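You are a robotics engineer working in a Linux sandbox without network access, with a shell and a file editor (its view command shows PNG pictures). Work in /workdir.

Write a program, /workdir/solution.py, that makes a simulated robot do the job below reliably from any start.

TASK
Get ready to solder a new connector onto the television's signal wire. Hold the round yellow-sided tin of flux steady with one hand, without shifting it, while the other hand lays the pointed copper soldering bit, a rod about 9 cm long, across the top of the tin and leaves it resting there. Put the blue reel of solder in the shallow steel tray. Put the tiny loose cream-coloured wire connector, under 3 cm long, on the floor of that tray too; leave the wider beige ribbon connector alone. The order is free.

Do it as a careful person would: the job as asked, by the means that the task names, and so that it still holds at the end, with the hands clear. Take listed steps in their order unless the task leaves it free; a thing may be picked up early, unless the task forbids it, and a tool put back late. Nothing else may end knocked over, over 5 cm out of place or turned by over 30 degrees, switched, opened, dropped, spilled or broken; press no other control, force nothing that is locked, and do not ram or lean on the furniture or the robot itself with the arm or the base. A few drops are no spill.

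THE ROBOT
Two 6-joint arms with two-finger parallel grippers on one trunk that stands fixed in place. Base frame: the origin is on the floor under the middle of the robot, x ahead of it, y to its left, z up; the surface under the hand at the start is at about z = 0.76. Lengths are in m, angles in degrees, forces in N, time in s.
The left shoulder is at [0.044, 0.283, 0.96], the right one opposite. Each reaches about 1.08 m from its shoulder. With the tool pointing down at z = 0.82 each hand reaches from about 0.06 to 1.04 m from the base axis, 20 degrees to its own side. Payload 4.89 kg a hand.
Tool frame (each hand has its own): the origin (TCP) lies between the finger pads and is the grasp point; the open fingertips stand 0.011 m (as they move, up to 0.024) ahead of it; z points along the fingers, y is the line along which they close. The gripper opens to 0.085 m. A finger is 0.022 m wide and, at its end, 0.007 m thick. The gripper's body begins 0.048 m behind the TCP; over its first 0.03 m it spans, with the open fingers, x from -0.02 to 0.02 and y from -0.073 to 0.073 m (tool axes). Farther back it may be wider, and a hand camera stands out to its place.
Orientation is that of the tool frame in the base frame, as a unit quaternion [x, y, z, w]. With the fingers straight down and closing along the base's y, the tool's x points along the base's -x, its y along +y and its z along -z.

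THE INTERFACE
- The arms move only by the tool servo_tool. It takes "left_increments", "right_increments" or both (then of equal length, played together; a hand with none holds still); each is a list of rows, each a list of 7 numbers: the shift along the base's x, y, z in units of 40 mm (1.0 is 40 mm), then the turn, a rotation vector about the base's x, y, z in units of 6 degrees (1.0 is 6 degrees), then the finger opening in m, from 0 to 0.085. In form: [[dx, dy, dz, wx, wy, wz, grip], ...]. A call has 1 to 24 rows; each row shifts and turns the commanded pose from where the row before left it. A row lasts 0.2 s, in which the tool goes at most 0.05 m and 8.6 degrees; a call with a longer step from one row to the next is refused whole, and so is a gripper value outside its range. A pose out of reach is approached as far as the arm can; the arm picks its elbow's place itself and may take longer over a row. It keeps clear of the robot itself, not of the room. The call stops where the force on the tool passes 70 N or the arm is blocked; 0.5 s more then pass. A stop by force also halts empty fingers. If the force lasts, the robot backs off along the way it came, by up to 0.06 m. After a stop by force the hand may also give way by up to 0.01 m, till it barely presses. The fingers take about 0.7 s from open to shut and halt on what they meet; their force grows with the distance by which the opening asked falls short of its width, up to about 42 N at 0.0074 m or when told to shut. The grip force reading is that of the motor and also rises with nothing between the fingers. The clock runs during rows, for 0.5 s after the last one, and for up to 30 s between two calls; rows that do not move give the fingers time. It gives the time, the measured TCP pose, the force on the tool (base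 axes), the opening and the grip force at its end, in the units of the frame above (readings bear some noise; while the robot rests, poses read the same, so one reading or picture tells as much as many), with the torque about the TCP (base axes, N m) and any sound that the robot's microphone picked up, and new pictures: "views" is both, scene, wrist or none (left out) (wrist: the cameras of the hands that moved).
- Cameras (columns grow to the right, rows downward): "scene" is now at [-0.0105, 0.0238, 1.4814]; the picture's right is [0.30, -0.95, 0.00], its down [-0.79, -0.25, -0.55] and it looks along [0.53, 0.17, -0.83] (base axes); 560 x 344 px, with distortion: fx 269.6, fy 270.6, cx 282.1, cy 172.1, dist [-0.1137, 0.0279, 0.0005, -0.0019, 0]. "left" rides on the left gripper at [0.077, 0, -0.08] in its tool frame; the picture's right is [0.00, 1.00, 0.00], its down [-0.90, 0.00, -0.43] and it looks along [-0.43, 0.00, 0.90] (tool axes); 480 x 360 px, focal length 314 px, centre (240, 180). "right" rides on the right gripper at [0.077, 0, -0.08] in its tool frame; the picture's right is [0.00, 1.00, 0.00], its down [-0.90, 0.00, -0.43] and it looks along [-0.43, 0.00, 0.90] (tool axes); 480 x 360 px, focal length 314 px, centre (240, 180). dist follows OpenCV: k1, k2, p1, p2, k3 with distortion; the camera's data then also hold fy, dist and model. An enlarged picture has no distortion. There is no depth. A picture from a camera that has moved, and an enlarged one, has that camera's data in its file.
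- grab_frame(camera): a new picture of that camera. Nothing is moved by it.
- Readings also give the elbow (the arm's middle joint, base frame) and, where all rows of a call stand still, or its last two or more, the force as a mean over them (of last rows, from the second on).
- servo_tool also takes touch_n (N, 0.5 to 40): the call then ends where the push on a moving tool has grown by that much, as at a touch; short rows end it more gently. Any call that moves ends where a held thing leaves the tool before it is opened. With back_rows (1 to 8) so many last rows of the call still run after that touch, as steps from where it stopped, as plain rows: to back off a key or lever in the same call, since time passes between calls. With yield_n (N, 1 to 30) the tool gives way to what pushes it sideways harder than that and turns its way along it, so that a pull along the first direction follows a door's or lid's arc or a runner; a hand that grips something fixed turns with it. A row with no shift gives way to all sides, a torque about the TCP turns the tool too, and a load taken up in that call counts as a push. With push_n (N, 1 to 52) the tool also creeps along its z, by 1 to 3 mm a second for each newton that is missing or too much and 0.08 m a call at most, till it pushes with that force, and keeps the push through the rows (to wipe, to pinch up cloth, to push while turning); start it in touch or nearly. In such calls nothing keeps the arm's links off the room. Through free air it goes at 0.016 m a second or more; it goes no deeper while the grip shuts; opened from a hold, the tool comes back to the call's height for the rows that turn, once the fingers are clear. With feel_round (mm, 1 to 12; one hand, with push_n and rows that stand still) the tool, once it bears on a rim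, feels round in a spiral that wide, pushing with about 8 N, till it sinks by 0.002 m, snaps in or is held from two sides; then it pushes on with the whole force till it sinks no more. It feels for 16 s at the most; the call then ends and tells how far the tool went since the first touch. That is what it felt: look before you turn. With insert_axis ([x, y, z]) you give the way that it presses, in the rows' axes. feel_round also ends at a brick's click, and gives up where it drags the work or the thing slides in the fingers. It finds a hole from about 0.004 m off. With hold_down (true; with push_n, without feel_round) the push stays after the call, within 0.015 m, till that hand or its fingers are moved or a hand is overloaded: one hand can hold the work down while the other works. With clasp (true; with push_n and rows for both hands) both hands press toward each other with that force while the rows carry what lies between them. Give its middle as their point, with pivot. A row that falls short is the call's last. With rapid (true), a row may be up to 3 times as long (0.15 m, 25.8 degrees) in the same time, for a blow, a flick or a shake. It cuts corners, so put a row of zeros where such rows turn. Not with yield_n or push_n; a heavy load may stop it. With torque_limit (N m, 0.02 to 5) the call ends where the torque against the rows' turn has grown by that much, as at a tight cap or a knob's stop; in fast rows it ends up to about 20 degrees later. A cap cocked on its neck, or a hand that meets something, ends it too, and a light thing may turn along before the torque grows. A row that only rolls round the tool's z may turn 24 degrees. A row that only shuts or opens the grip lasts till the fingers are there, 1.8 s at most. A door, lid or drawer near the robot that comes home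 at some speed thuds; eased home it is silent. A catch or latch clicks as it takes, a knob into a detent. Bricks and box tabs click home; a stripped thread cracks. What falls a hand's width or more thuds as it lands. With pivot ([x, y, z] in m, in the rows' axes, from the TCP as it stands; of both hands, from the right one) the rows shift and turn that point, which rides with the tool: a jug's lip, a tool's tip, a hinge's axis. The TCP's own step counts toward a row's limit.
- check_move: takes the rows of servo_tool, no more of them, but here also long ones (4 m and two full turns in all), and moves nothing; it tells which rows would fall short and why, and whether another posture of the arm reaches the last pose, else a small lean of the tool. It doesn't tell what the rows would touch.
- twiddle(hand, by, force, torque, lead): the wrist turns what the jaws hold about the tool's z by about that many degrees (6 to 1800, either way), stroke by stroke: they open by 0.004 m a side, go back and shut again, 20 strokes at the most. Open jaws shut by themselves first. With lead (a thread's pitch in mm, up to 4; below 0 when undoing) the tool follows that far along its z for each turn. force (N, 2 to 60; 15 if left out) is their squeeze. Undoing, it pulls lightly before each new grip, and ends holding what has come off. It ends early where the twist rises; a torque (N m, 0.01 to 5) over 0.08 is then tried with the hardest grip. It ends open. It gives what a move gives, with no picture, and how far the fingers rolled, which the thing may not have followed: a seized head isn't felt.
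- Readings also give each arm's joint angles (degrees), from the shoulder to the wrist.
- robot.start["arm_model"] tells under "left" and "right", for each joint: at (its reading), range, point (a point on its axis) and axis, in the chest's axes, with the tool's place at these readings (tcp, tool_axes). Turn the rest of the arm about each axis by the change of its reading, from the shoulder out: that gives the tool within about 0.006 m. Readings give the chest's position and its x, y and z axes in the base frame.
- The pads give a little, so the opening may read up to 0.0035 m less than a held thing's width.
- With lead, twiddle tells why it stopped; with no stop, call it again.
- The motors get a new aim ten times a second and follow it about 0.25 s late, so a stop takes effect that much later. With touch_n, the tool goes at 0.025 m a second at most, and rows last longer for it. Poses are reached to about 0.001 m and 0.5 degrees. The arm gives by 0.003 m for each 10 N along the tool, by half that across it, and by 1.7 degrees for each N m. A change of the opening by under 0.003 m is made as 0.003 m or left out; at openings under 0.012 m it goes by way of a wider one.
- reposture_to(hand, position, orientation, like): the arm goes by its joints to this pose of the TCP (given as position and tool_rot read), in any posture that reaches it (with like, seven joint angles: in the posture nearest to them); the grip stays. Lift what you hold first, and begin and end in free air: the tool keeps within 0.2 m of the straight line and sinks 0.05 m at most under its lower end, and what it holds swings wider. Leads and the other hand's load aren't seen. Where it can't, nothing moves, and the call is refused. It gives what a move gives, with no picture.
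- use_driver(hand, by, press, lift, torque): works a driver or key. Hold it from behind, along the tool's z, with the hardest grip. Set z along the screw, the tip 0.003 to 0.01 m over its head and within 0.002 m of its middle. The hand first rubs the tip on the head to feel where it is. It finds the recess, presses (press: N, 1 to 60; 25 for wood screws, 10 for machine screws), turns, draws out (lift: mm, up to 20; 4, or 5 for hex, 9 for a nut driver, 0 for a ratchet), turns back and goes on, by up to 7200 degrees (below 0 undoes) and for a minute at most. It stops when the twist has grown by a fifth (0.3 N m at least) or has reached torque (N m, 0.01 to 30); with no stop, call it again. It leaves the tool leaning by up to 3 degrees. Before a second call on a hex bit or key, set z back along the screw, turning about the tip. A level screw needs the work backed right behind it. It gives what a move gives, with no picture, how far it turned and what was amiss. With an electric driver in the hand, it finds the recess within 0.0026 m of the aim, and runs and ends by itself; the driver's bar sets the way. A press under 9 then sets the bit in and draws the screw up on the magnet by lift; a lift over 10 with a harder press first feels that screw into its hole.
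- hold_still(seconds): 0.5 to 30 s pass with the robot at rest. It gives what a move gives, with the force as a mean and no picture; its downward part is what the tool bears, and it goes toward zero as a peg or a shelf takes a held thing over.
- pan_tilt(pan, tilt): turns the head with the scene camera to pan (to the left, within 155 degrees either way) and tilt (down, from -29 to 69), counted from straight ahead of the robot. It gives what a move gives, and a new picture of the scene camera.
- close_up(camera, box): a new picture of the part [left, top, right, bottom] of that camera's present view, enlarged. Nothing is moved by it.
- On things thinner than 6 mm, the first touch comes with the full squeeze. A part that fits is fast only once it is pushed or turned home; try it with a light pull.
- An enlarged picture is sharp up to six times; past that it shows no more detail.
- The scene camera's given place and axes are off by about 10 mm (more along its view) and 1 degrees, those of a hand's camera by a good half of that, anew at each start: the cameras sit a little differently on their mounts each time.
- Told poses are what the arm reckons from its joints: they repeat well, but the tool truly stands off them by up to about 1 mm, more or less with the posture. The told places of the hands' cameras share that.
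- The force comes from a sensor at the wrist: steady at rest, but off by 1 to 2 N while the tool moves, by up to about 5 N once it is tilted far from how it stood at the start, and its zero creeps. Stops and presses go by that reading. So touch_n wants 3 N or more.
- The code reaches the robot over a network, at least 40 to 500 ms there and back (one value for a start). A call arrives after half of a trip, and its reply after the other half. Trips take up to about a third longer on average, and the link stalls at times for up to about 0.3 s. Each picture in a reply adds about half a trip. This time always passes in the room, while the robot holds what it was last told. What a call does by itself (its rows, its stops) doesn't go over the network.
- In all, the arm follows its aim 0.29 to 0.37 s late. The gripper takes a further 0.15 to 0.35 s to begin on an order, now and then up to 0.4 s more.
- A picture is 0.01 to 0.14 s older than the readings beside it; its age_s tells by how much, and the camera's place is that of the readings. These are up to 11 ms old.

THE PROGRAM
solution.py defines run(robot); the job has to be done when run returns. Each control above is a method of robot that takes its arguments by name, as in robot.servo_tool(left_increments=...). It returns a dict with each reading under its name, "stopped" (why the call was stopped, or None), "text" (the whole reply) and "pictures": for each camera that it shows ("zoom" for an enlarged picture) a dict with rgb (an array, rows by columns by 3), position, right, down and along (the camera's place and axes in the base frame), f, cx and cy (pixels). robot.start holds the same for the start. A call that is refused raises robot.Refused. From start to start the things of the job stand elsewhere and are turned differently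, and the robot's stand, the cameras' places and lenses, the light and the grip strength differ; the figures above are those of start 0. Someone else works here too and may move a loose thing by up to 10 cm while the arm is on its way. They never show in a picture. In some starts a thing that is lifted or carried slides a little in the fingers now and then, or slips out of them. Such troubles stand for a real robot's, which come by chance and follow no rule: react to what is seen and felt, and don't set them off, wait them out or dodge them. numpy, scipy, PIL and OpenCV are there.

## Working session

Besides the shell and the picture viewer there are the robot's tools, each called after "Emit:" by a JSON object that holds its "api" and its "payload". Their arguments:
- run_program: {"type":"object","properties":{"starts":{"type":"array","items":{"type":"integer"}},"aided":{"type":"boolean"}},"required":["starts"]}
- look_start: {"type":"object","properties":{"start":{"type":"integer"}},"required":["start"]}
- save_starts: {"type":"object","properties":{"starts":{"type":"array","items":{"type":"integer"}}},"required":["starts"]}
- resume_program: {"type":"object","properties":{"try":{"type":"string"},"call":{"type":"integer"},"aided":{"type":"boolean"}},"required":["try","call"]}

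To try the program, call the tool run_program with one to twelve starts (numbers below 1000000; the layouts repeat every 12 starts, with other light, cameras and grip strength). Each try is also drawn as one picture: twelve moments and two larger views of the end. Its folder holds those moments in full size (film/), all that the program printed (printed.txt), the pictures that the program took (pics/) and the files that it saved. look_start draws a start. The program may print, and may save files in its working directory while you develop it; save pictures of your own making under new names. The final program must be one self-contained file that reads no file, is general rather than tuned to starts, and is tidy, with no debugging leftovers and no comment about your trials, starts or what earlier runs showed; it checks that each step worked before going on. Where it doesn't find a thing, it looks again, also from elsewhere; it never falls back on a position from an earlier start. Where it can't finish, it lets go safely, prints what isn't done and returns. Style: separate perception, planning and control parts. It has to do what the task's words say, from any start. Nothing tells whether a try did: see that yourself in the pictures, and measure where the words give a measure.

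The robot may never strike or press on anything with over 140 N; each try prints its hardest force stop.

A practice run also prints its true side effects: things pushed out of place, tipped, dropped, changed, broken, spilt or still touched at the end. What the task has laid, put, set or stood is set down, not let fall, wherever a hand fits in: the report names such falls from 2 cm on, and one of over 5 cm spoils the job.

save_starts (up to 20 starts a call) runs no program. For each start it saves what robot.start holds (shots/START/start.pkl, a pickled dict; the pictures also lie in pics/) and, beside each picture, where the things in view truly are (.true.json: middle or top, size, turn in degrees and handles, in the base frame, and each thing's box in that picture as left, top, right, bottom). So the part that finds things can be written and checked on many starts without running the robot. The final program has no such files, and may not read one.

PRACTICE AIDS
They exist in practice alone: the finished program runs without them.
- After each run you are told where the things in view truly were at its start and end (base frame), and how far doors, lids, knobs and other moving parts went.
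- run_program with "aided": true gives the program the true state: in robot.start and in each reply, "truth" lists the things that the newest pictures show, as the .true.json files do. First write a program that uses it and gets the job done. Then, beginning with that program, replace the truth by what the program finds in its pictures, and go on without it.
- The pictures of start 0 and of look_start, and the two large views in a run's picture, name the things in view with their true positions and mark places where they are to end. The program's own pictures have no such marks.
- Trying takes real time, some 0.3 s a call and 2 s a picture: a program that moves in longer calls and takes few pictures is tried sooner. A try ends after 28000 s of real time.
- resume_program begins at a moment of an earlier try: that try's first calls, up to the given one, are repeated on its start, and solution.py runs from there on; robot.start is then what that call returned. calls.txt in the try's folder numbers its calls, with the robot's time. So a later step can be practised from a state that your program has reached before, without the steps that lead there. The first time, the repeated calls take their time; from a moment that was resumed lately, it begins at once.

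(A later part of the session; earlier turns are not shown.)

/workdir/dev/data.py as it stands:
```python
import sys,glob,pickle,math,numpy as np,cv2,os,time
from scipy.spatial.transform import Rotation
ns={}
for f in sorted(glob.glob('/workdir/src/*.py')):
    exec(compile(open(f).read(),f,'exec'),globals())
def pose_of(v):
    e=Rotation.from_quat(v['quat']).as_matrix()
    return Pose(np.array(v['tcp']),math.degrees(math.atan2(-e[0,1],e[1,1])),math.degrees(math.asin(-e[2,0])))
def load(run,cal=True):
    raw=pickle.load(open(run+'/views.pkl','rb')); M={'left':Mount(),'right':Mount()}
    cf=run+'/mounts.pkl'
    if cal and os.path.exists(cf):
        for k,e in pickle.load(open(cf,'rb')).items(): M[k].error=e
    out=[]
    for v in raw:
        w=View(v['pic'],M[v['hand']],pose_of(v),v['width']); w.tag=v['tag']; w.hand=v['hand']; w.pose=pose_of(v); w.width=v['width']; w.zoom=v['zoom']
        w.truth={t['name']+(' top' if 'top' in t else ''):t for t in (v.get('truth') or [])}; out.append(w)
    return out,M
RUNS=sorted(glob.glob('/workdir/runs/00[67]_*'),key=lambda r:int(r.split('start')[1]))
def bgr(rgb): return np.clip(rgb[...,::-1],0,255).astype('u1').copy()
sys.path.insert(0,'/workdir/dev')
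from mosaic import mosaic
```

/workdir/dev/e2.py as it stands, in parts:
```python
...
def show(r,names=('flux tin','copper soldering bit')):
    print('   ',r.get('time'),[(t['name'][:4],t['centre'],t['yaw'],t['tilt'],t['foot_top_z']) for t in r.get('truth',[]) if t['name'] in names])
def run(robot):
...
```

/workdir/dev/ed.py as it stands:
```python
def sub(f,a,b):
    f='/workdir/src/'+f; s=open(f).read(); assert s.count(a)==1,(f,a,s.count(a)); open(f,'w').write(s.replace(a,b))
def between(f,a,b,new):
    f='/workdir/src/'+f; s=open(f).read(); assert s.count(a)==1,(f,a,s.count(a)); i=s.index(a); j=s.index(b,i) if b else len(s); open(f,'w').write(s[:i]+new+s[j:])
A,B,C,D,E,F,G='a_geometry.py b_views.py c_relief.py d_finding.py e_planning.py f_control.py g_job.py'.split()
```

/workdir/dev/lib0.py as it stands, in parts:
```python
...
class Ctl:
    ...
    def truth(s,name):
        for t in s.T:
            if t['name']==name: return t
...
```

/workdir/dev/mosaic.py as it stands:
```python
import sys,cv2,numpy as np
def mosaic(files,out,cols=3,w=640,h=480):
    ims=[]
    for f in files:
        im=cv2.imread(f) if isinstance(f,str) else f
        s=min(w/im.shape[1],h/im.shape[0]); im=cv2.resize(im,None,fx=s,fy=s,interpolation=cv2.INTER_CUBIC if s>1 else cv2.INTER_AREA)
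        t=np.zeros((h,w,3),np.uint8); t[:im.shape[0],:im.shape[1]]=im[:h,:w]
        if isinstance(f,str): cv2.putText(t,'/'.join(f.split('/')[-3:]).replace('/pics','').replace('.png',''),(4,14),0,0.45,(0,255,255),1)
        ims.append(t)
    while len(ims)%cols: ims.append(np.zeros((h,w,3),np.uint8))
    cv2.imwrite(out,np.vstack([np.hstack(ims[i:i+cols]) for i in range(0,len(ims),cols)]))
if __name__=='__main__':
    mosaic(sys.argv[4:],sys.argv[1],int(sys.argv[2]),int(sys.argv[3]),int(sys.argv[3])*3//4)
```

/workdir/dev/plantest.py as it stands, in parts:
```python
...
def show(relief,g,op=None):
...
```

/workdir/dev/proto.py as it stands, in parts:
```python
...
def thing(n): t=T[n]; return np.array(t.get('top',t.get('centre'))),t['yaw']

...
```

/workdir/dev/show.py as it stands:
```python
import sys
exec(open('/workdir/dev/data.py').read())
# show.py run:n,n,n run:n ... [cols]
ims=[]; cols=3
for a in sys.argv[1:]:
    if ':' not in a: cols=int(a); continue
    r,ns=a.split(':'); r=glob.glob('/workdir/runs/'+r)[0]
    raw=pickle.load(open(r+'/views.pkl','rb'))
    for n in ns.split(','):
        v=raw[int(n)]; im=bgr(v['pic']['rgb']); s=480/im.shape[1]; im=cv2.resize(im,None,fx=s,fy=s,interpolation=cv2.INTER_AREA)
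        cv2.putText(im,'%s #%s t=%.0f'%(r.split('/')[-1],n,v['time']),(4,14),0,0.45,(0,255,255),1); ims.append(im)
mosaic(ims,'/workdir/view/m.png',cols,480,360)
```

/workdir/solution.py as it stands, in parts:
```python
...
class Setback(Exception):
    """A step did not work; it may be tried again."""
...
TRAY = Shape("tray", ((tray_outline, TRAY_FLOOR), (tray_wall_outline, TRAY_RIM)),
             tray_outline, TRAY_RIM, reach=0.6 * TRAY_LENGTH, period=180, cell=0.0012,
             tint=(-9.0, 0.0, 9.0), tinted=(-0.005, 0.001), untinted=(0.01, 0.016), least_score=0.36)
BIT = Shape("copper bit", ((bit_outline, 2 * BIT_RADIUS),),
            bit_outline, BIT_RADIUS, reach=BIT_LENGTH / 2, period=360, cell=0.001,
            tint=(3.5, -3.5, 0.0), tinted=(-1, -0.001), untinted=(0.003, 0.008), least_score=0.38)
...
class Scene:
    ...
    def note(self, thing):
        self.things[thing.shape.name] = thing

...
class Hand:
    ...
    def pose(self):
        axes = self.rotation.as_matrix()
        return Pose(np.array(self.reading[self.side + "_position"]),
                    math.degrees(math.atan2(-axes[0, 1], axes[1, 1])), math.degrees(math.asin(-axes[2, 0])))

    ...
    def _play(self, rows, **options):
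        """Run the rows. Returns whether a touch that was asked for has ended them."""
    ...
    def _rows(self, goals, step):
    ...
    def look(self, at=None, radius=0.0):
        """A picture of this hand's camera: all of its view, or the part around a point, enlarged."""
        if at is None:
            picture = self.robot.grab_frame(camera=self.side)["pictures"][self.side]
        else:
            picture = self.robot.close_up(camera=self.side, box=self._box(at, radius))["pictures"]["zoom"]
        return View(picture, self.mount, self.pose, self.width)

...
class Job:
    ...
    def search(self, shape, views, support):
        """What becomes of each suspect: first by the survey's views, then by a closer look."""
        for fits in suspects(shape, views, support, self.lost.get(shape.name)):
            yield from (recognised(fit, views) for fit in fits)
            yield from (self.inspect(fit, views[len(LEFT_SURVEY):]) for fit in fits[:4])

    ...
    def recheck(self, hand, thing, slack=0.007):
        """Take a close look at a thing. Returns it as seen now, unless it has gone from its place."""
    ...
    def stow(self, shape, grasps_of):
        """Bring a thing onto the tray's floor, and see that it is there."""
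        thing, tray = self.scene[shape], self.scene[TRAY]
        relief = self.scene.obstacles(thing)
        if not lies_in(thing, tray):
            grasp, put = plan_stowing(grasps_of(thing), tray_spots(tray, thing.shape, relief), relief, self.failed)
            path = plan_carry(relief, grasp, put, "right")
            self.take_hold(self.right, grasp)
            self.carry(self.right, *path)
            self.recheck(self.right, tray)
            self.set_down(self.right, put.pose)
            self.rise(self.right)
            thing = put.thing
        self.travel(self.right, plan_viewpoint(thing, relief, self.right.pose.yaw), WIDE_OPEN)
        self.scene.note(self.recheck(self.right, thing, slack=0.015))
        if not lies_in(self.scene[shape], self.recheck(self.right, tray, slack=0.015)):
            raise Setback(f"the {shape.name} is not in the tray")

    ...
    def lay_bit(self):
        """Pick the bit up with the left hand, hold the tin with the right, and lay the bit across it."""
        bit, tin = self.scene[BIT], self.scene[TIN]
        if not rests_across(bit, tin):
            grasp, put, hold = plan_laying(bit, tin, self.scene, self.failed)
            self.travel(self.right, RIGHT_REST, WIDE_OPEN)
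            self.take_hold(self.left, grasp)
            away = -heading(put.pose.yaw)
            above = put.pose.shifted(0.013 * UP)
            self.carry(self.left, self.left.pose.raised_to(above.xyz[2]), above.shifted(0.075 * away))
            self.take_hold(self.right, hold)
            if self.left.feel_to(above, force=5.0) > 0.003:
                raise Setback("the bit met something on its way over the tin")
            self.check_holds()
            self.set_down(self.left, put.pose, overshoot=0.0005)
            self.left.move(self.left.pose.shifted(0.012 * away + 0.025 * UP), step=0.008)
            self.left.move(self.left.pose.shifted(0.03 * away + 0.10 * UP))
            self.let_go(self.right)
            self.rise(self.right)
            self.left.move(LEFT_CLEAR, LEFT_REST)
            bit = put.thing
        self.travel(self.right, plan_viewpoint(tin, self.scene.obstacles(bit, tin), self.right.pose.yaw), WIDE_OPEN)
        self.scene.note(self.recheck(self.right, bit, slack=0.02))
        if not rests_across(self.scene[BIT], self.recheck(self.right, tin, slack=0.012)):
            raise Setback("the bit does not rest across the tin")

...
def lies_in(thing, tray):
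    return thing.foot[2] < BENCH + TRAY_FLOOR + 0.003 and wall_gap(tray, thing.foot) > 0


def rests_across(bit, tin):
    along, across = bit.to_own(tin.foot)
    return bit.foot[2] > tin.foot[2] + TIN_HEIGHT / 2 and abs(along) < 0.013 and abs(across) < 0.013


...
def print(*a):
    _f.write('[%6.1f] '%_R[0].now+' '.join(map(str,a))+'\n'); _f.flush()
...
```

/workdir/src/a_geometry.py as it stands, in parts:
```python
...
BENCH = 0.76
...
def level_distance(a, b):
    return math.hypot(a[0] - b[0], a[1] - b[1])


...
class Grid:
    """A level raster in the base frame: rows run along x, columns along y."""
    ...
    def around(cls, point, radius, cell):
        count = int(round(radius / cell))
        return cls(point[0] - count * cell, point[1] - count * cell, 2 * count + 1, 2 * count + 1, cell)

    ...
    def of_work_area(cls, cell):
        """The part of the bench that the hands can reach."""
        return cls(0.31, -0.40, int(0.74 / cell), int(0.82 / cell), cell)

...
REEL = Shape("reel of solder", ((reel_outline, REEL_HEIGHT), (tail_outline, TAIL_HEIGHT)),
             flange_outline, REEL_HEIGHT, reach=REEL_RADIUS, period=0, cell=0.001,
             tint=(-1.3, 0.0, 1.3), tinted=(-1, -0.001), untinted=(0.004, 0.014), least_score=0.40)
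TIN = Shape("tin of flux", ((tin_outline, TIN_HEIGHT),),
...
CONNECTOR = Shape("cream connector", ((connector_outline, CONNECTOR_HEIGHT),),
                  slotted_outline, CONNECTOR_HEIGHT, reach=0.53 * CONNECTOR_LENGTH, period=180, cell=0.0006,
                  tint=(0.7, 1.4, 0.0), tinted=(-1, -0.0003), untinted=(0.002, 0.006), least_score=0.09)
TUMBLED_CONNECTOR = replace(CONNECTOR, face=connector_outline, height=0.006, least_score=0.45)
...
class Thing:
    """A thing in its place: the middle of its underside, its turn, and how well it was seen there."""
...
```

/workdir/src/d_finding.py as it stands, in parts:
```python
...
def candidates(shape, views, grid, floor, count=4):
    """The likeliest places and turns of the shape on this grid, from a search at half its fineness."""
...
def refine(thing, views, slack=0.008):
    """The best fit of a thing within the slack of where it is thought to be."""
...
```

Emit:
{"api": "run_program", "payload": {"starts": [18,25,26,27,28,29]}}

```text
start 18: the program ran to its end; ended at 243 s after 132 calls; force stops 0; side effects: none; picture: runs/016_start18/film.png
truly, at the start (base frame, m): flux tin middle [0.559, 0.038, 0.77], turned 67.0 degrees; copper soldering bit middle [0.46, 0.118, 0.765], turned -90.0 degrees; solder reel middle [0.72, -0.012, 0.773], turned -96.0 degrees; parts tray top [0.86, -0.22, 0.763], turned -95.0 degrees; anode lead middle [0.683, 0.27, 0.897]; yoke harness middle [0.652, 0.317, 0.867]; opened television middle [0.644, 0.358, 0.926], turned -57.0 degrees; neck board harness middle [0.566, 0.292, 0.874]; TV main board middle [0.647, 0.244, 0.807], turned -57.0 degrees; far socket switch middle [0.505, -0.377, 0.798], turned to -10.0 degrees (shut -10.0, open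 10.0); black plug adapter middle [0.449, -0.386, 0.812], turned -30.0 degrees; middle socket switch middle [0.467, -0.355, 0.798], turned to -10.0 degrees (shut -10.0, open 10.0); heat sink middle [0.566, -0.326, 0.775], turned -40.0 degrees; orange iron plug middle [0.416, -0.36, 0.808], turned -30.0 degrees; soldering iron middle [0.5, -0.329, 0.773], turned -33.0 degrees; extension board middle [0.457, -0.372, 0.778], turned -30.0 degrees
truly, at the end (base frame, m): flux tin middle [0.559, 0.038, 0.77], turned 67.0 degrees; copper soldering bit middle [0.558, 0.04, 0.782], turned -89.0 degrees; solder reel middle [0.857, -0.224, 0.777], turned -92.0 degrees; parts tray top [0.86, -0.22, 0.763], turned -95.0 degrees; cream wire connector middle [0.842, -0.25, 0.767], turned -110.0 degrees; red slider middle [0.496, -0.245, 0.774], slid to -0.0 (shut 0.0, open 0.012); disc capacitor middle [0.545, -0.223, 0.762], turned -150.0 degrees; disc capacitor middle [0.562, -0.234, 0.762], turned -70.0 degrees; black jumper wire middle [0.542, -0.228, 0.761]; disc capacitor middle [0.529, -0.229, 0.762], turned 157.0 degrees; disc capacitor middle [0.528, -0.215, 0.762], turned 180.0 degrees; screw middle [0.52, -0.203, 0.762], turned 131.0 degrees; tester switch middle [0.687, -0.185, 0.795], turned to -10.0 degrees (shut -10.0, open 10.0); screw middle [0.589, -0.176, 0.762], turned 130.0 degrees; slide switch middle [0.498, -0.246, 0.765], turned -4.0 degrees; disc capacitor middle [0.506, -0.202, 0.762], turned -20.0 degrees
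truly, parts that move: far socket switch turns from -10 (shut) to 10 (open) degrees: -10 at the start, -10 to -10 on the way, -10 at the end; middle socket switch turns from -10 (shut) to 10 (open) degrees: -10 at the start, -10 to -10 on the way, -10 at the end; red slider slides from 0 (shut) to 12 (open) mm: -0 at the start, -0 to -0 on the way, -0 at the end; tester switch turns from -10 (shut) to 10 (open) degrees: -10 at the start, -10 to -10 on the way, -10 at the end; black test button slides from 0 (shut) to 1 (open) mm: -0 at the start, -0 to -0 on the way, -0 at the end; sprung battery contact slides from 0 (shut) to 4 (open) mm: -0 at the start, -0 to -0 on the way, -0 at the end; bench drawer slides from 0 (shut) to 330 (open) mm: 216 at the start, 216 to 216 on the way, 216 at the end

start 25: the program ran to its end; ended at 165 s after 91 calls; force stops 0; side effects: none; picture: runs/016_start25/film.png
truly, at the start (base frame, m): flux tin middle [0.487, 0.11, 0.769], turned -144.0 degrees; copper soldering bit middle [0.46, 0.218, 0.765], turned -90.0 degrees; solder reel middle [0.704, 0.063, 0.773], turned -100.0 degrees; parts tray top [0.86, -0.12, 0.763], turned -95.0 degrees; cream wire connector middle [0.416, 0.116, 0.763], turned 44.0 degrees; anode lead middle [0.683, 0.37, 0.897]; neck board harness middle [0.566, 0.392, 0.874]; yoke harness middle [0.652, 0.417, 0.867]; opened television middle [0.644, 0.458, 0.926], turned -57.0 degrees; red slider middle [0.496, -0.145, 0.774], slid to -0.0 (shut 0.0, open 0.012); disc capacitor middle [0.545, -0.123, 0.762], turned -150.0 degrees; disc capacitor middle [0.529, -0.129, 0.762], turned 157.0 degrees; disc capacitor middle [0.562, -0.134, 0.762], turned -70.0 degrees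; black jumper wire middle [0.542, -0.128, 0.761]; disc capacitor middle [0.528, -0.115, 0.762], turned 180.0 degrees; slide switch middle [0.498, -0.146, 0.765], turned -4.0 degrees
truly, at the end (base frame, m): flux tin middle [0.486, 0.11, 0.769], turned -143.0 degrees; copper soldering bit middle [0.487, 0.11, 0.782], turned -91.0 degrees; solder reel middle [0.861, -0.124, 0.777], turned -93.0 degrees; parts tray top [0.86, -0.12, 0.763], turned -95.0 degrees; cream wire connector middle [0.845, -0.151, 0.767], turned 70.0 degrees; far socket switch middle [0.505, -0.277, 0.798], turned to -10.0 degrees (shut -10.0, open 10.0); black plug adapter middle [0.449, -0.286, 0.812], turned -30.0 degrees; middle socket switch middle [0.467, -0.255, 0.798], turned to -10.0 degrees (shut -10.0, open 10.0); heat sink middle [0.566, -0.226, 0.775], turned -40.0 degrees; orange iron plug middle [0.416, -0.26, 0.808], turned -30.0 degrees; near socket switch middle [0.431, -0.234, 0.798], turned to -10.0 degrees (shut -10.0, open 10.0); screw middle [0.535, -0.177, 0.762], turned -140.0 degrees; soldering iron middle [0.5, -0.229, 0.773], turned -33.0 degrees; red slider middle [0.496, -0.145, 0.774], slid to -0.0 (shut 0.0, open 0.012); screw middle [0.504, -0.177, 0.762], turned 150.0 degrees; extension board middle [0.457, -0.272, 0.778], turned -30.0 degrees
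truly, parts that move: red slider slides from 0 (shut) to 12 (open) mm: -0 at the start, -0 to -0 on the way, -0 at the end; far socket switch turns from -10 (shut) to 10 (open) degrees: -10 at the start, -10 to -10 on the way, -10 at the end; middle socket switch turns from -10 (shut) to 10 (open) degrees: -10 at the start, -10 to -10 on the way, -10 at the end; near socket switch turns from -10 (shut) to 10 (open) degrees: -10 at the start, -10 to -10 on the way, -10 at the end; tester switch turns from -10 (shut) to 10 (open) degrees: -10 at the start, -10 to -10 on the way, -10 at the end; black test button slides from 0 (shut) to 1 (open) mm: -0 at the start, -0 to -0 on the way, -0 at the end; sprung battery contact slides from 0 (shut) to 4 (open) mm: -0 at the start, -0 to -0 on the way, -0 at the end; bench drawer slides from 0 (shut) to 330 (open) mm: 216 at the start, 216 to 216 on the way, 216 at the end

start 26: the program ran to its end; ended at 192 s after 91 calls; force stops 0; side effects: none; picture: runs/016_start26/film.png
truly, at the start (base frame, m): flux tin middle [0.481, 0.026, 0.77], turned -14.0 degrees; copper soldering bit middle [0.46, 0.118, 0.765], turned -90.0 degrees; solder reel middle [0.673, -0.029, 0.773], turned 104.0 degrees; parts tray top [0.86, -0.22, 0.763], turned -95.0 degrees; cream wire connector middle [0.596, -0.006, 0.763], turned 90.0 degrees; neck board harness middle [0.566, 0.292, 0.874]; anode lead middle [0.683, 0.27, 0.897]; yoke harness middle [0.652, 0.317, 0.867]; ribbon connector middle [0.591, 0.129, 0.769], turned -13.0 degrees; TV main board middle [0.647, 0.244, 0.807], turned -57.0 degrees; pink high-voltage wire middle [0.597, 0.11, 0.766]; white signal wire middle [0.562, 0.039, 0.765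]; far socket switch middle [0.505, -0.377, 0.798], turned to -10.0 degrees (shut -10.0, open 10.0); heat sink middle [0.566, -0.326, 0.775], turned -40.0 degrees; black plug adapter middle [0.449, -0.386, 0.812], turned -30.0 degrees; middle socket switch middle [0.467, -0.355, 0.798], turned to -10.0 degrees (shut -10.0, open 10.0)
truly, at the end (base frame, m): flux tin middle [0.481, 0.026, 0.77], turned -14.0 degrees; copper soldering bit middle [0.482, 0.026, 0.783], turned -90.0 degrees; solder reel middle [0.859, -0.216, 0.777], turned 86.0 degrees; parts tray top [0.86, -0.22, 0.763], turned -95.0 degrees; cream wire connector middle [0.873, -0.191, 0.767], turned 85.0 degrees; red slider middle [0.496, -0.245, 0.774], slid to -0.0 (shut 0.0, open 0.012); disc capacitor middle [0.545, -0.223, 0.762], turned -150.0 degrees; disc capacitor middle [0.562, -0.234, 0.762], turned -70.0 degrees; screw middle [0.556, -0.195, 0.762], turned 100.0 degrees; black jumper wire middle [0.542, -0.228, 0.761]; disc capacitor middle [0.529, -0.229, 0.762], turned 157.0 degrees; disc capacitor middle [0.528, -0.215, 0.762], turned 180.0 degrees; screw middle [0.52, -0.203, 0.762], turned 131.0 degrees; tester switch middle [0.687, -0.185, 0.795], turned to -10.0 degrees (shut -10.0, open 10.0); slide switch middle [0.498, -0.246, 0.765], turned -4.0 degrees; screw middle [0.589, -0.176, 0.762], turned 130.0 degrees
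truly, parts that move: far socket switch turns from -10 (shut) to 10 (open) degrees: -10 at the start, -10 to -10 on the way, -10 at the end; middle socket switch turns from -10 (shut) to 10 (open) degrees: -10 at the start, -10 to -10 on the way, -10 at the end; red slider slides from 0 (shut) to 12 (open) mm: -0 at the start, -0 to -0 on the way, -0 at the end; tester switch turns from -10 (shut) to 10 (open) degrees: -10 at the start, -10 to -10 on the way, -10 at the end; black test button slides from 0 (shut) to 1 (open) mm: -0 at the start, -0 to -0 on the way, -0 at the end; sprung battery contact slides from 0 (shut) to 4 (open) mm: -0 at the start, -0 to -0 on the way, -0 at the end; bench drawer slides from 0 (shut) to 330 (open) mm: 216 at the start, 216 to 216 on the way, 216 at the end

start 27: the program ran to its end; ended at 167 s after 91 calls; force stops 0; side effects: none; picture: runs/016_start27/film.png
truly, at the start (base frame, m): flux tin middle [0.483, 0.061, 0.769], turned 31.0 degrees; copper soldering bit middle [0.46, 0.168, 0.765], turned -90.0 degrees; solder reel middle [0.703, 0.029, 0.773], turned 90.0 degrees; parts tray top [0.86, -0.17, 0.763], turned -95.0 degrees; cream wire connector middle [0.413, 0.094, 0.763], turned -117.0 degrees; anode lead middle [0.683, 0.32, 0.897]; yoke harness middle [0.652, 0.367, 0.867]; neck board harness middle [0.566, 0.342, 0.874]; TV main board middle [0.647, 0.294, 0.807], turned -57.0 degrees; opened television middle [0.644, 0.408, 0.926], turned -57.0 degrees; ribbon connector middle [0.591, 0.179, 0.769], turned -13.0 degrees; black plug adapter middle [0.449, -0.336, 0.812], turned -30.0 degrees; middle socket switch middle [0.467, -0.305, 0.798], turned to -10.0 degrees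 (shut -10.0, open 10.0); orange iron plug middle [0.416, -0.31, 0.808], turned -30.0 degrees; near socket switch middle [0.431, -0.284, 0.798], turned to -10.0 degrees (shut -10.0, open 10.0); pink high-voltage wire middle [0.597, 0.16, 0.766]
truly, at the end (base frame, m): flux tin middle [0.483, 0.06, 0.769], turned 30.0 degrees; copper soldering bit middle [0.484, 0.059, 0.782], turned -92.0 degrees; solder reel middle [0.859, -0.169, 0.777], turned 83.0 degrees; parts tray top [0.861, -0.17, 0.763], turned -95.0 degrees; cream wire connector middle [0.874, -0.143, 0.767], turned -111.0 degrees; far socket switch middle [0.505, -0.327, 0.798], turned to -10.0 degrees (shut -10.0, open 10.0); heat sink middle [0.566, -0.276, 0.775], turned -40.0 degrees; red slider middle [0.496, -0.195, 0.774], slid to -0.0 (shut 0.0, open 0.012); middle socket switch middle [0.467, -0.305, 0.798], turned to -10.0 degrees (shut -10.0, open 10.0); black plug adapter middle [0.449, -0.336, 0.812], turned -30.0 degrees; screw middle [0.535, -0.227, 0.762], turned -140.0 degrees; disc capacitor middle [0.562, -0.184, 0.762], turned -70.0 degrees; disc capacitor middle [0.545, -0.173, 0.762], turned -150.0 degrees; black jumper wire middle [0.542, -0.178, 0.761]; slide switch middle [0.498, -0.196, 0.765], turned -4.0 degrees; disc capacitor middle [0.529, -0.179, 0.762], turned 157.0 degrees
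truly, parts that move: middle socket switch turns from -10 (shut) to 10 (open) degrees: -10 at the start, -10 to -10 on the way, -10 at the end; near socket switch turns from -10 (shut) to 10 (open) degrees: -10 at the start, -10 to -10 on the way, -10 at the end; far socket switch turns from -10 (shut) to 10 (open) degrees: -10 at the start, -10 to -10 on the way, -10 at the end; red slider slides from 0 (shut) to 12 (open) mm: -0 at the start, -0 to -0 on the way, -0 at the end; tester switch turns from -10 (shut) to 10 (open) degrees: -10 at the start, -10 to -10 on the way, -10 at the end; black test button slides from 0 (shut) to 1 (open) mm: -0 at the start, -0 to -0 on the way, -0 at the end; sprung battery contact slides from 0 (shut) to 4 (open) mm: -0 at the start, -0 to -0 on the way, -0 at the end; bench drawer slides from 0 (shut) to 330 (open) mm: 216 at the start, 216 to 216 on the way, 216 at the end

start 28: the program ran to its end; ended at 164 s after 91 calls; force stops 0; side effects: none; picture: runs/016_start28/film.png
truly, at the start (base frame, m): flux tin middle [0.504, 0.084, 0.769], turned 97.0 degrees; copper soldering bit middle [0.51, 0.168, 0.765], turned -90.0 degrees; solder reel middle [0.729, 0.024, 0.773], turned -154.0 degrees; parts tray top [0.91, -0.17, 0.763], turned -95.0 degrees; cream wire connector middle [0.579, 0.011, 0.763], turned -110.0 degrees; anode lead middle [0.733, 0.32, 0.897]; yoke harness middle [0.702, 0.367, 0.867]; opened television middle [0.694, 0.408, 0.926], turned -57.0 degrees; neck board harness middle [0.616, 0.342, 0.874]; TV main board middle [0.697, 0.294, 0.807], turned -57.0 degrees; black plug adapter middle [0.499, -0.336, 0.812], turned -30.0 degrees; far socket switch middle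 [0.555, -0.327, 0.798], turned to -10.0 degrees (shut -10.0, open 10.0); middle socket switch middle [0.517, -0.305, 0.798], turned to -10.0 degrees (shut -10.0, open 10.0); orange iron plug middle [0.466, -0.31, 0.808], turned -30.0 degrees; heat sink middle [0.616, -0.276, 0.775], turned -40.0 degrees; near socket switch middle [0.481, -0.284, 0.798], turned to -10.0 degrees (shut -10.0, open 10.0)
truly, at the end (base frame, m): flux tin middle [0.504, 0.084, 0.769], turned 98.0 degrees; copper soldering bit middle [0.5, 0.086, 0.781], turned -88.0 degrees; solder reel middle [0.907, -0.174, 0.777], turned -95.0 degrees; parts tray top [0.91, -0.17, 0.763], turned -95.0 degrees; cream wire connector middle [0.892, -0.2, 0.767], turned -125.0 degrees; black plug adapter middle [0.499, -0.336, 0.812], turned -30.0 degrees; middle socket switch middle [0.517, -0.305, 0.798], turned to -10.0 degrees (shut -10.0, open 10.0); orange iron plug middle [0.466, -0.31, 0.808], turned -30.0 degrees; near socket switch middle [0.481, -0.284, 0.798], turned to -10.0 degrees (shut -10.0, open 10.0); far socket switch middle [0.555, -0.327, 0.798], turned to -10.0 degrees (shut -10.0, open 10.0); red slider middle [0.546, -0.195, 0.774], slid to -0.0 (shut 0.0, open 0.012); soldering iron middle [0.55, -0.279, 0.773], turned -33.0 degrees; slide switch middle [0.548, -0.196, 0.765], turned -4.0 degrees; silver capacitor middle [0.511, -0.221, 0.767], turned -60.0 degrees; screw middle [0.554, -0.227, 0.762], turned 150.0 degrees; heat sink middle [0.616, -0.276, 0.775], turned -40.0 degrees
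truly, parts that move: far socket switch turns from -10 (shut) to 10 (open) degrees: -10 at the start, -10 to -10 on the way, -10 at the end; middle socket switch turns from -10 (shut) to 10 (open) degrees: -10 at the start, -10 to -10 on the way, -10 at the end; near socket switch turns from -10 (shut) to 10 (open) degrees: -10 at the start, -10 to -10 on the way, -10 at the end; red slider slides from 0 (shut) to 12 (open) mm: -0 at the start, -0 to -0 on the way, -0 at the end; number 3 key slides from 0 (shut) to 1 (open) mm: -0 at the start, -0 to -0 on the way, -0 at the end; tester switch turns from -10 (shut) to 10 (open) degrees: -10 at the start, -10 to -10 on the way, -10 at the end; black test button slides from 0 (shut) to 1 (open) mm: -0 at the start, -0 to -0 on the way, -0 at the end; sprung battery contact slides from 0 (shut) to 4 (open) mm: -0 at the start, -0 to -0 on the way, -0 at the end

start 29: the program ran to its end; ended at 180 s after 91 calls; force stops 0; side effects: none; picture: runs/016_start29/film.png
truly, at the start (base frame, m): flux tin middle [0.534, 0.058, 0.769], turned -128.0 degrees; copper soldering bit middle [0.51, 0.168, 0.765], turned -90.0 degrees; solder reel middle [0.74, 0.034, 0.773], turned 176.0 degrees; parts tray top [0.91, -0.17, 0.763], turned -95.0 degrees; cream wire connector middle [0.649, 0.018, 0.763], turned -37.0 degrees; neck board harness middle [0.616, 0.342, 0.874]; red slider middle [0.546, -0.195, 0.774], slid to -0.0 (shut 0.0, open 0.012); slide switch middle [0.548, -0.196, 0.765], turned -4.0 degrees; near socket switch middle [0.481, -0.284, 0.798], turned to -10.0 degrees (shut -10.0, open 10.0); silver capacitor middle [0.511, -0.221, 0.767], turned -60.0 degrees; disc capacitor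 middle [0.556, -0.152, 0.762], turned -20.0 degrees; long screw middle [0.511, -0.202, 0.762], turned -61.0 degrees; orange iron plug middle [0.466, -0.31, 0.808], turned -30.0 degrees; screw middle [0.54, -0.135, 0.762], turned 145.0 degrees; screw middle [0.57, -0.153, 0.762], turned 131.0 degrees; disc capacitor middle [0.551, -0.133, 0.762], turned -81.0 degrees
truly, at the end (base frame, m): flux tin middle [0.534, 0.058, 0.769], turned -128.0 degrees; copper soldering bit middle [0.534, 0.058, 0.782], turned -90.0 degrees; solder reel middle [0.909, -0.168, 0.777], turned 83.0 degrees; parts tray top [0.91, -0.17, 0.763], turned -95.0 degrees; cream wire connector middle [0.925, -0.142, 0.767], turned 40.0 degrees; black plug adapter middle [0.499, -0.336, 0.812], turned -30.0 degrees; middle socket switch middle [0.517, -0.305, 0.798], turned to -10.0 degrees (shut -10.0, open 10.0); orange iron plug middle [0.466, -0.31, 0.808], turned -30.0 degrees; near socket switch middle [0.481, -0.284, 0.798], turned to -10.0 degrees (shut -10.0, open 10.0); far socket switch middle [0.555, -0.327, 0.798], turned to -10.0 degrees (shut -10.0, open 10.0); red slider middle [0.546, -0.195, 0.774], slid to -0.0 (shut 0.0, open 0.012); soldering iron middle [0.55, -0.279, 0.773], turned -33.0 degrees; slide switch middle [0.548, -0.196, 0.765], turned -4.0 degrees; silver capacitor middle [0.511, -0.221, 0.767], turned -60.0 degrees; screw middle [0.554, -0.227, 0.762], turned 150.0 degrees; heat sink middle [0.616, -0.276, 0.775], turned -40.0 degrees
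truly, parts that move: red slider slides from 0 (shut) to 12 (open) mm: -0 at the start, -0 to -0 on the way, -0 at the end; near socket switch turns from -10 (shut) to 10 (open) degrees: -10 at the start, -10 to -10 on the way, -10 at the end; middle socket switch turns from -10 (shut) to 10 (open) degrees: -10 at the start, -10 to -10 on the way, -10 at the end; far socket switch turns from -10 (shut) to 10 (open) degrees: -10 at the start, -10 to -10 on the way, -10 at the end; number 3 key slides from 0 (shut) to 1 (open) mm: -0 at the start, -0 to -0 on the way, -0 at the end; black test button slides from 0 (shut) to 1 (open) mm: -0 at the start, -0 to -0 on the way, -0 at the end; tester switch turns from -10 (shut) to 10 (open) degrees: -10 at the start, -10 to -10 on the way, -10 at the end; sprung battery contact slides from 0 (shut) to 4 (open) mm: -0 at the start, -0 to -0 on the way, -0 at the end
```

```bash
cd /workdir; cat > dev/brief.sh <<'EOF'
#!/bin/bash
# brief.sh RUNPREFIX : setbacks, low scores, costs
for d in /workdir/runs/$1_*; do echo "== $(basename $d)"; grep -e Setback -e STOP -e While -e 'Not done' -e Trace -e Error $d/log.txt | cut -c1-130
python3 - $d <<'PY'
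import sys,re
L=open(sys.argv[1]+'/log.txt').read().splitlines(); lo={}; off={}
for l in L:
    m=re.search(r'recheck (\D+) \d+ \[(.*)\] \S+ (\S+)$',l)
    if m:
        v=[float(x) for x in m[2].split()]; k=m[1].split()[0 if 'of' in m[1] else -1]
        lo[k]=min(lo.get(k,9),float(m[3])); off[k]=max(off.get(k,0),(v[0]**2+v[1]**2)**.5)
print('  ',' '.join('%s %.2f/%.1f'%(k,lo[k],off[k]) for k in lo),'| costs',[l.split('cost ')[1][:14] for l in L if 'plan cost' in l],[l.split('] ')[-1].split(' yaws')[0] for l in L if 'lay costs' in l],'| down',[round(float(l.split('plan ')[1].split()[0])*1000,1) for l in L if 'set down' in l],L[-1].split('END')[-1])
PY
done
EOF
chmod +x dev/brief.sh; dev/brief.sh 016; cp solution.py dev/solution_016.py
```

```text
== 016_start18
[  73.7] STOP call 37 stopped in row 7 (right hand): the held thing left the tool; the commanded pose is now the measured one
[  73.7] Setback: the held thing slipped out of the fingers.
   reel 0.70/0.4 tray 0.50/3.5 connector 0.56/0.7 bit 0.53/3.8 tin 0.45/2.9 | costs ['0.61 pick 0.13', '0.70 pick 0.18', '1.55 pick 0.05'] ['0.09'] | down [1.7, 0.0, 0.2]  real 362 s, calls 132, pictures 44
== 016_start25
   reel 0.67/2.3 tray 0.56/0.7 connector 0.57/1.3 bit 0.57/2.7 tin 0.48/2.6 | costs ['0.64 pick 0.17', '1.13 pick 0.00'] ['0.09'] | down [1.4, 0.7, 0.4]  real 281 s, calls 91, pictures 29
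== 016_start26
   reel 0.46/2.1 tray 0.56/1.7 connector 0.33/1.4 bit 0.62/3.3 tin 0.46/2.8 | costs ['2.57 pick 2.11', '1.66 pick 0.05'] ['0.09'] | down [1.4, 1.6, 0.5]  real 271 s, calls 91, pictures 29
== 016_start27
   reel 0.65/1.0 tray 0.51/2.5 connector 0.22/2.0 bit 0.60/1.9 tin 0.45/1.7 | costs ['0.62 pick 0.16', '1.34 pick 0.01'] ['0.09'] | down [1.5, 1.5, 0.9]  real 289 s, calls 91, pictures 29
== 016_start28
   reel 0.59/1.2 tray 0.54/2.4 connector 0.57/1.2 bit 0.59/4.5 tin 0.49/2.5 | costs ['0.89 pick 0.27', '1.10 pick 0.02'] ['0.09'] | down [1.7, 1.8, 2.5]  real 266 s, calls 91, pictures 29
== 016_start29
   reel 0.71/0.4 tray 0.56/0.7 connector 0.38/3.6 bit 0.56/2.9 tin 0.49/1.0 | costs ['0.78 pick 0.07', '1.57 pick 0.26'] ['0.09'] | down [0.9, 3.0, 0.3]  real 294 s, calls 91, pictures 29
```

```bash
cd /workdir && cat > dev/build.sh <<'EOF'
#!/bin/bash
# build.sh [dev [extra.py ...]]
cd /workdir
if [ "$1" = dev ]; then shift; cat src/*.py dev/spy.py "$@" > solution.py; else cat src/*.py > solution.py; fi
python3 -m py_compile solution.py && wc -l solution.py
EOF
cat > dev/stress.py <<'EOF'


# ---- development only: lets each thing go once at a random point of its way, to practise the recovery ----
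_DROPS={}; _RNG=[None]; _COUNT=dict(reel=1,cream=1,copper=1)
def _due(job,hand):
    if _RNG[0] is None: _RNG[0]=np.random.default_rng(int(job.robot.start['pictures']['left']['rgb'].sum())+1)
    k=job.held[hand].thing.shape.name.split()[0]
    return _DROPS.get(k,0)<_COUNT[k],k
def _drop(job,hand,k,rows,n):
    _DROPS[k]=_DROPS.get(k,0)+1
    rows=rows[:n+2]
    for r in rows[n:]: r[6]=job.held[hand].width+0.006
    for f in range(0,len(rows),24): hand._play(rows[f:f+24])
    hand.opening=rows[-1][6]; job.held[hand]=replace(job.held[hand],squeeze=1.0)
    v=hand.look(); t=[x for x in job.robot.truth if k in x['name']]
    print('DROPPED',k,'row',n,'tcp',hand.pose.xyz.round(3),[{a:x[a] for a in ('centre','size','yaw','tilt','foot_top_z') if a in x} for x in t])
    raise Setback('test drop')
_carry0=Job.carry
def _carry(job,hand,*path):
    due,k=_due(job,hand)
    if due and k!='copper':
        rows=hand._rows(path,Hand.CARRYING); _drop(job,hand,k,rows,int(_RNG[0].integers(5,len(rows)-1)))
    _carry0(job,hand,*path)
Job.carry=_carry
_feel0=Hand.feel_to; _JOB=[None]; _init0=Job.__init__
def _init(s,r): _init0(s,r); _JOB[0]=s
Job.__init__=_init
def _feel(hand,goal,force=3.0):
    job=_JOB[0]
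    if force>4:
        due,k=_due(job,hand)
        if due:
            rows=hand._rows([goal],Hand.CREEPING); _drop(job,hand,k,rows,int(_RNG[0].integers(1,len(rows)-5)))
    return _feel0(hand,goal,force)
Hand.feel_to=_feel
EOF
python3 - <<'EOF'
exec(open('/workdir/dev/ed.py').read())
sub(G,'''        self.scene.note(self.recheck(self.right, thing, slack=0.015))
        if not lies_in(self.scene[shape], self.recheck(self.right, tray, slack=0.015)):
''','''        for seen in (thing, tray):
            self.scene.note(self.recheck(self.right, seen, slack=0.012))
        if not lies_in(self.scene[shape], self.scene[TRAY]):
''')
sub(G,'''        self.scene.note(self.recheck(self.right, bit, slack=0.02))
        if not rests_across(self.scene[BIT], self.recheck(self.right, tin, slack=0.012)):
''','''        if not rests_across(self.recheck(self.right, bit, slack=0.012), self.recheck(self.right, tin)):
''')
EOF
dev/build.sh dev dev/stress.py; python3 dev/show.py 016_start26:16,21 016_start27:21 016_start29:21 4
```

```text
1323 solution.py
```

View /workdir/view/m.png

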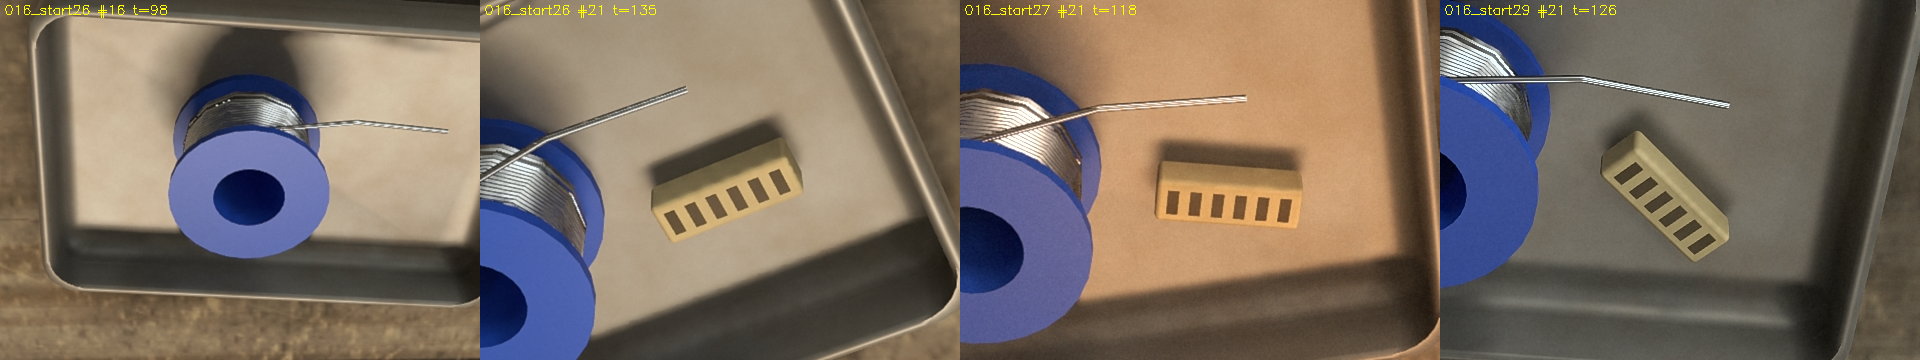

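```bash
cd /workdir && cat > /tmp/t.py <<'EOF'
exec(open('/workdir/dev/data.py').read())
tints=[(0.7,1.4,0),(0.7,3.4,-2.0),(0.7,4.9,-3.5)]
def run1(r,k,n,truth,close):
    V,M=load('/workdir/runs/'+r); S=V[k:k+n]; assert not any(v.zoom for v in S)
    out=[]
    for t in tints:
        sh=replace(CONNECTOR,tint=t)
        tray=Thing(TRAY,np.array([.86,round(truth[1]*20+.4)/20-.02,.76]))
        pl=[(Grid.of_work_area(sh.cell),BENCH)]+([(Grid.around(np.array(truth),0.1,sh.cell),BENCH+.003)] if truth[0]>.8 else [])
        fits=sorted([refine(x,S) for g,f in pl for x in candidates(sh,S,g,f)],key=lambda t:-t.score)
        tr=[f for f in fits if level_distance(f.foot,truth)<.007]; de=[f.score for f in fits if level_distance(f.foot,truth)>=.007]
        out.append('%.2f/%.2f'%(tr[0].score if tr else 0,de[0] if de else 0))
    print(r,k,out,flush=True)
run1('015_start18',0,12,(.57,-.041),0); run1('014_start15',0,12,(.413,.094),0); run1('016_start28',0,13,(.579,.011),0)
run1('013_start14',41,12,(.873,-.185),0); run1('013_start14',58,12,(.875,-.181),0); run1('015_start18',24,12,(.842,-.249),0)
for r,n,x,y,yaw in (('016_start26',21,.873,-.191,85),('016_start27',21,.874,-.143,-111),('016_start29',21,.925,-.142,40),('015_start22',34,.871,-.093,40)):
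    V,M=load('/workdir/runs/'+r); print(r,[round(refine(Thing(replace(CONNECTOR,tint=t),np.array([x,y,.763]),yaw),[V[n]]).score,2) for t in tints])
V,M=load('/workdir/runs/016_start26')
for k in (1.3,2.2):
    sh=replace(REEL,tint=(-k,0,k)); S=V[:13]
    print(k,refine(Thing(sh,np.array([.858,-.23,.763])),[V[16]]).score,[round(refine(x,S).score,2) for x in candidates(sh,S,Grid.of_work_area(sh.cell),BENCH)])
EOF
python3 /tmp/t.py
```

```text
015_start18 0 ['0.30/0.19', '0.30/0.19', '0.30/0.19']
014_start15 0 ['0.44/0.20', '0.44/0.24', '0.44/0.27']
016_start28 0 ['0.48/0.18', '0.48/0.19', '0.48/0.19']
013_start14 41 ['0.16/0.22', '0.20/0.24', '0.24/0.24']
013_start14 58 ['0.18/0.19', '0.24/0.24', '0.29/0.21']
015_start18 24 ['0.18/0.20', '0.26/0.24', '0.29/0.28']
016_start26 [0.33, 0.53, 0.57]
016_start27 [0.22, 0.37, 0.49]
016_start29 [0.4, 0.5, 0.5]
015_start22 [0.35, 0.52, 0.52]
1.3 0.45718276500701904 [0.68, 0.04, 0.1, 0.03]
2.2 0.7402293682098389 [0.68, 0.07, 0.18, 0.06]
```

```bash
cd /workdir && python3 - <<'EOF'
exec(open('/workdir/dev/ed.py').read())
sub(A,'tint=(0.7, 1.4, 0.0)','tint=(0.7, 4.9, -3.5)')
sub(A,'tint=(-1.3, 0.0, 1.3)','tint=(-2.0, 0.0, 2.0)')
EOF
dev/build.sh dev dev/stress.py
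```

```text
1323 solution.py
```

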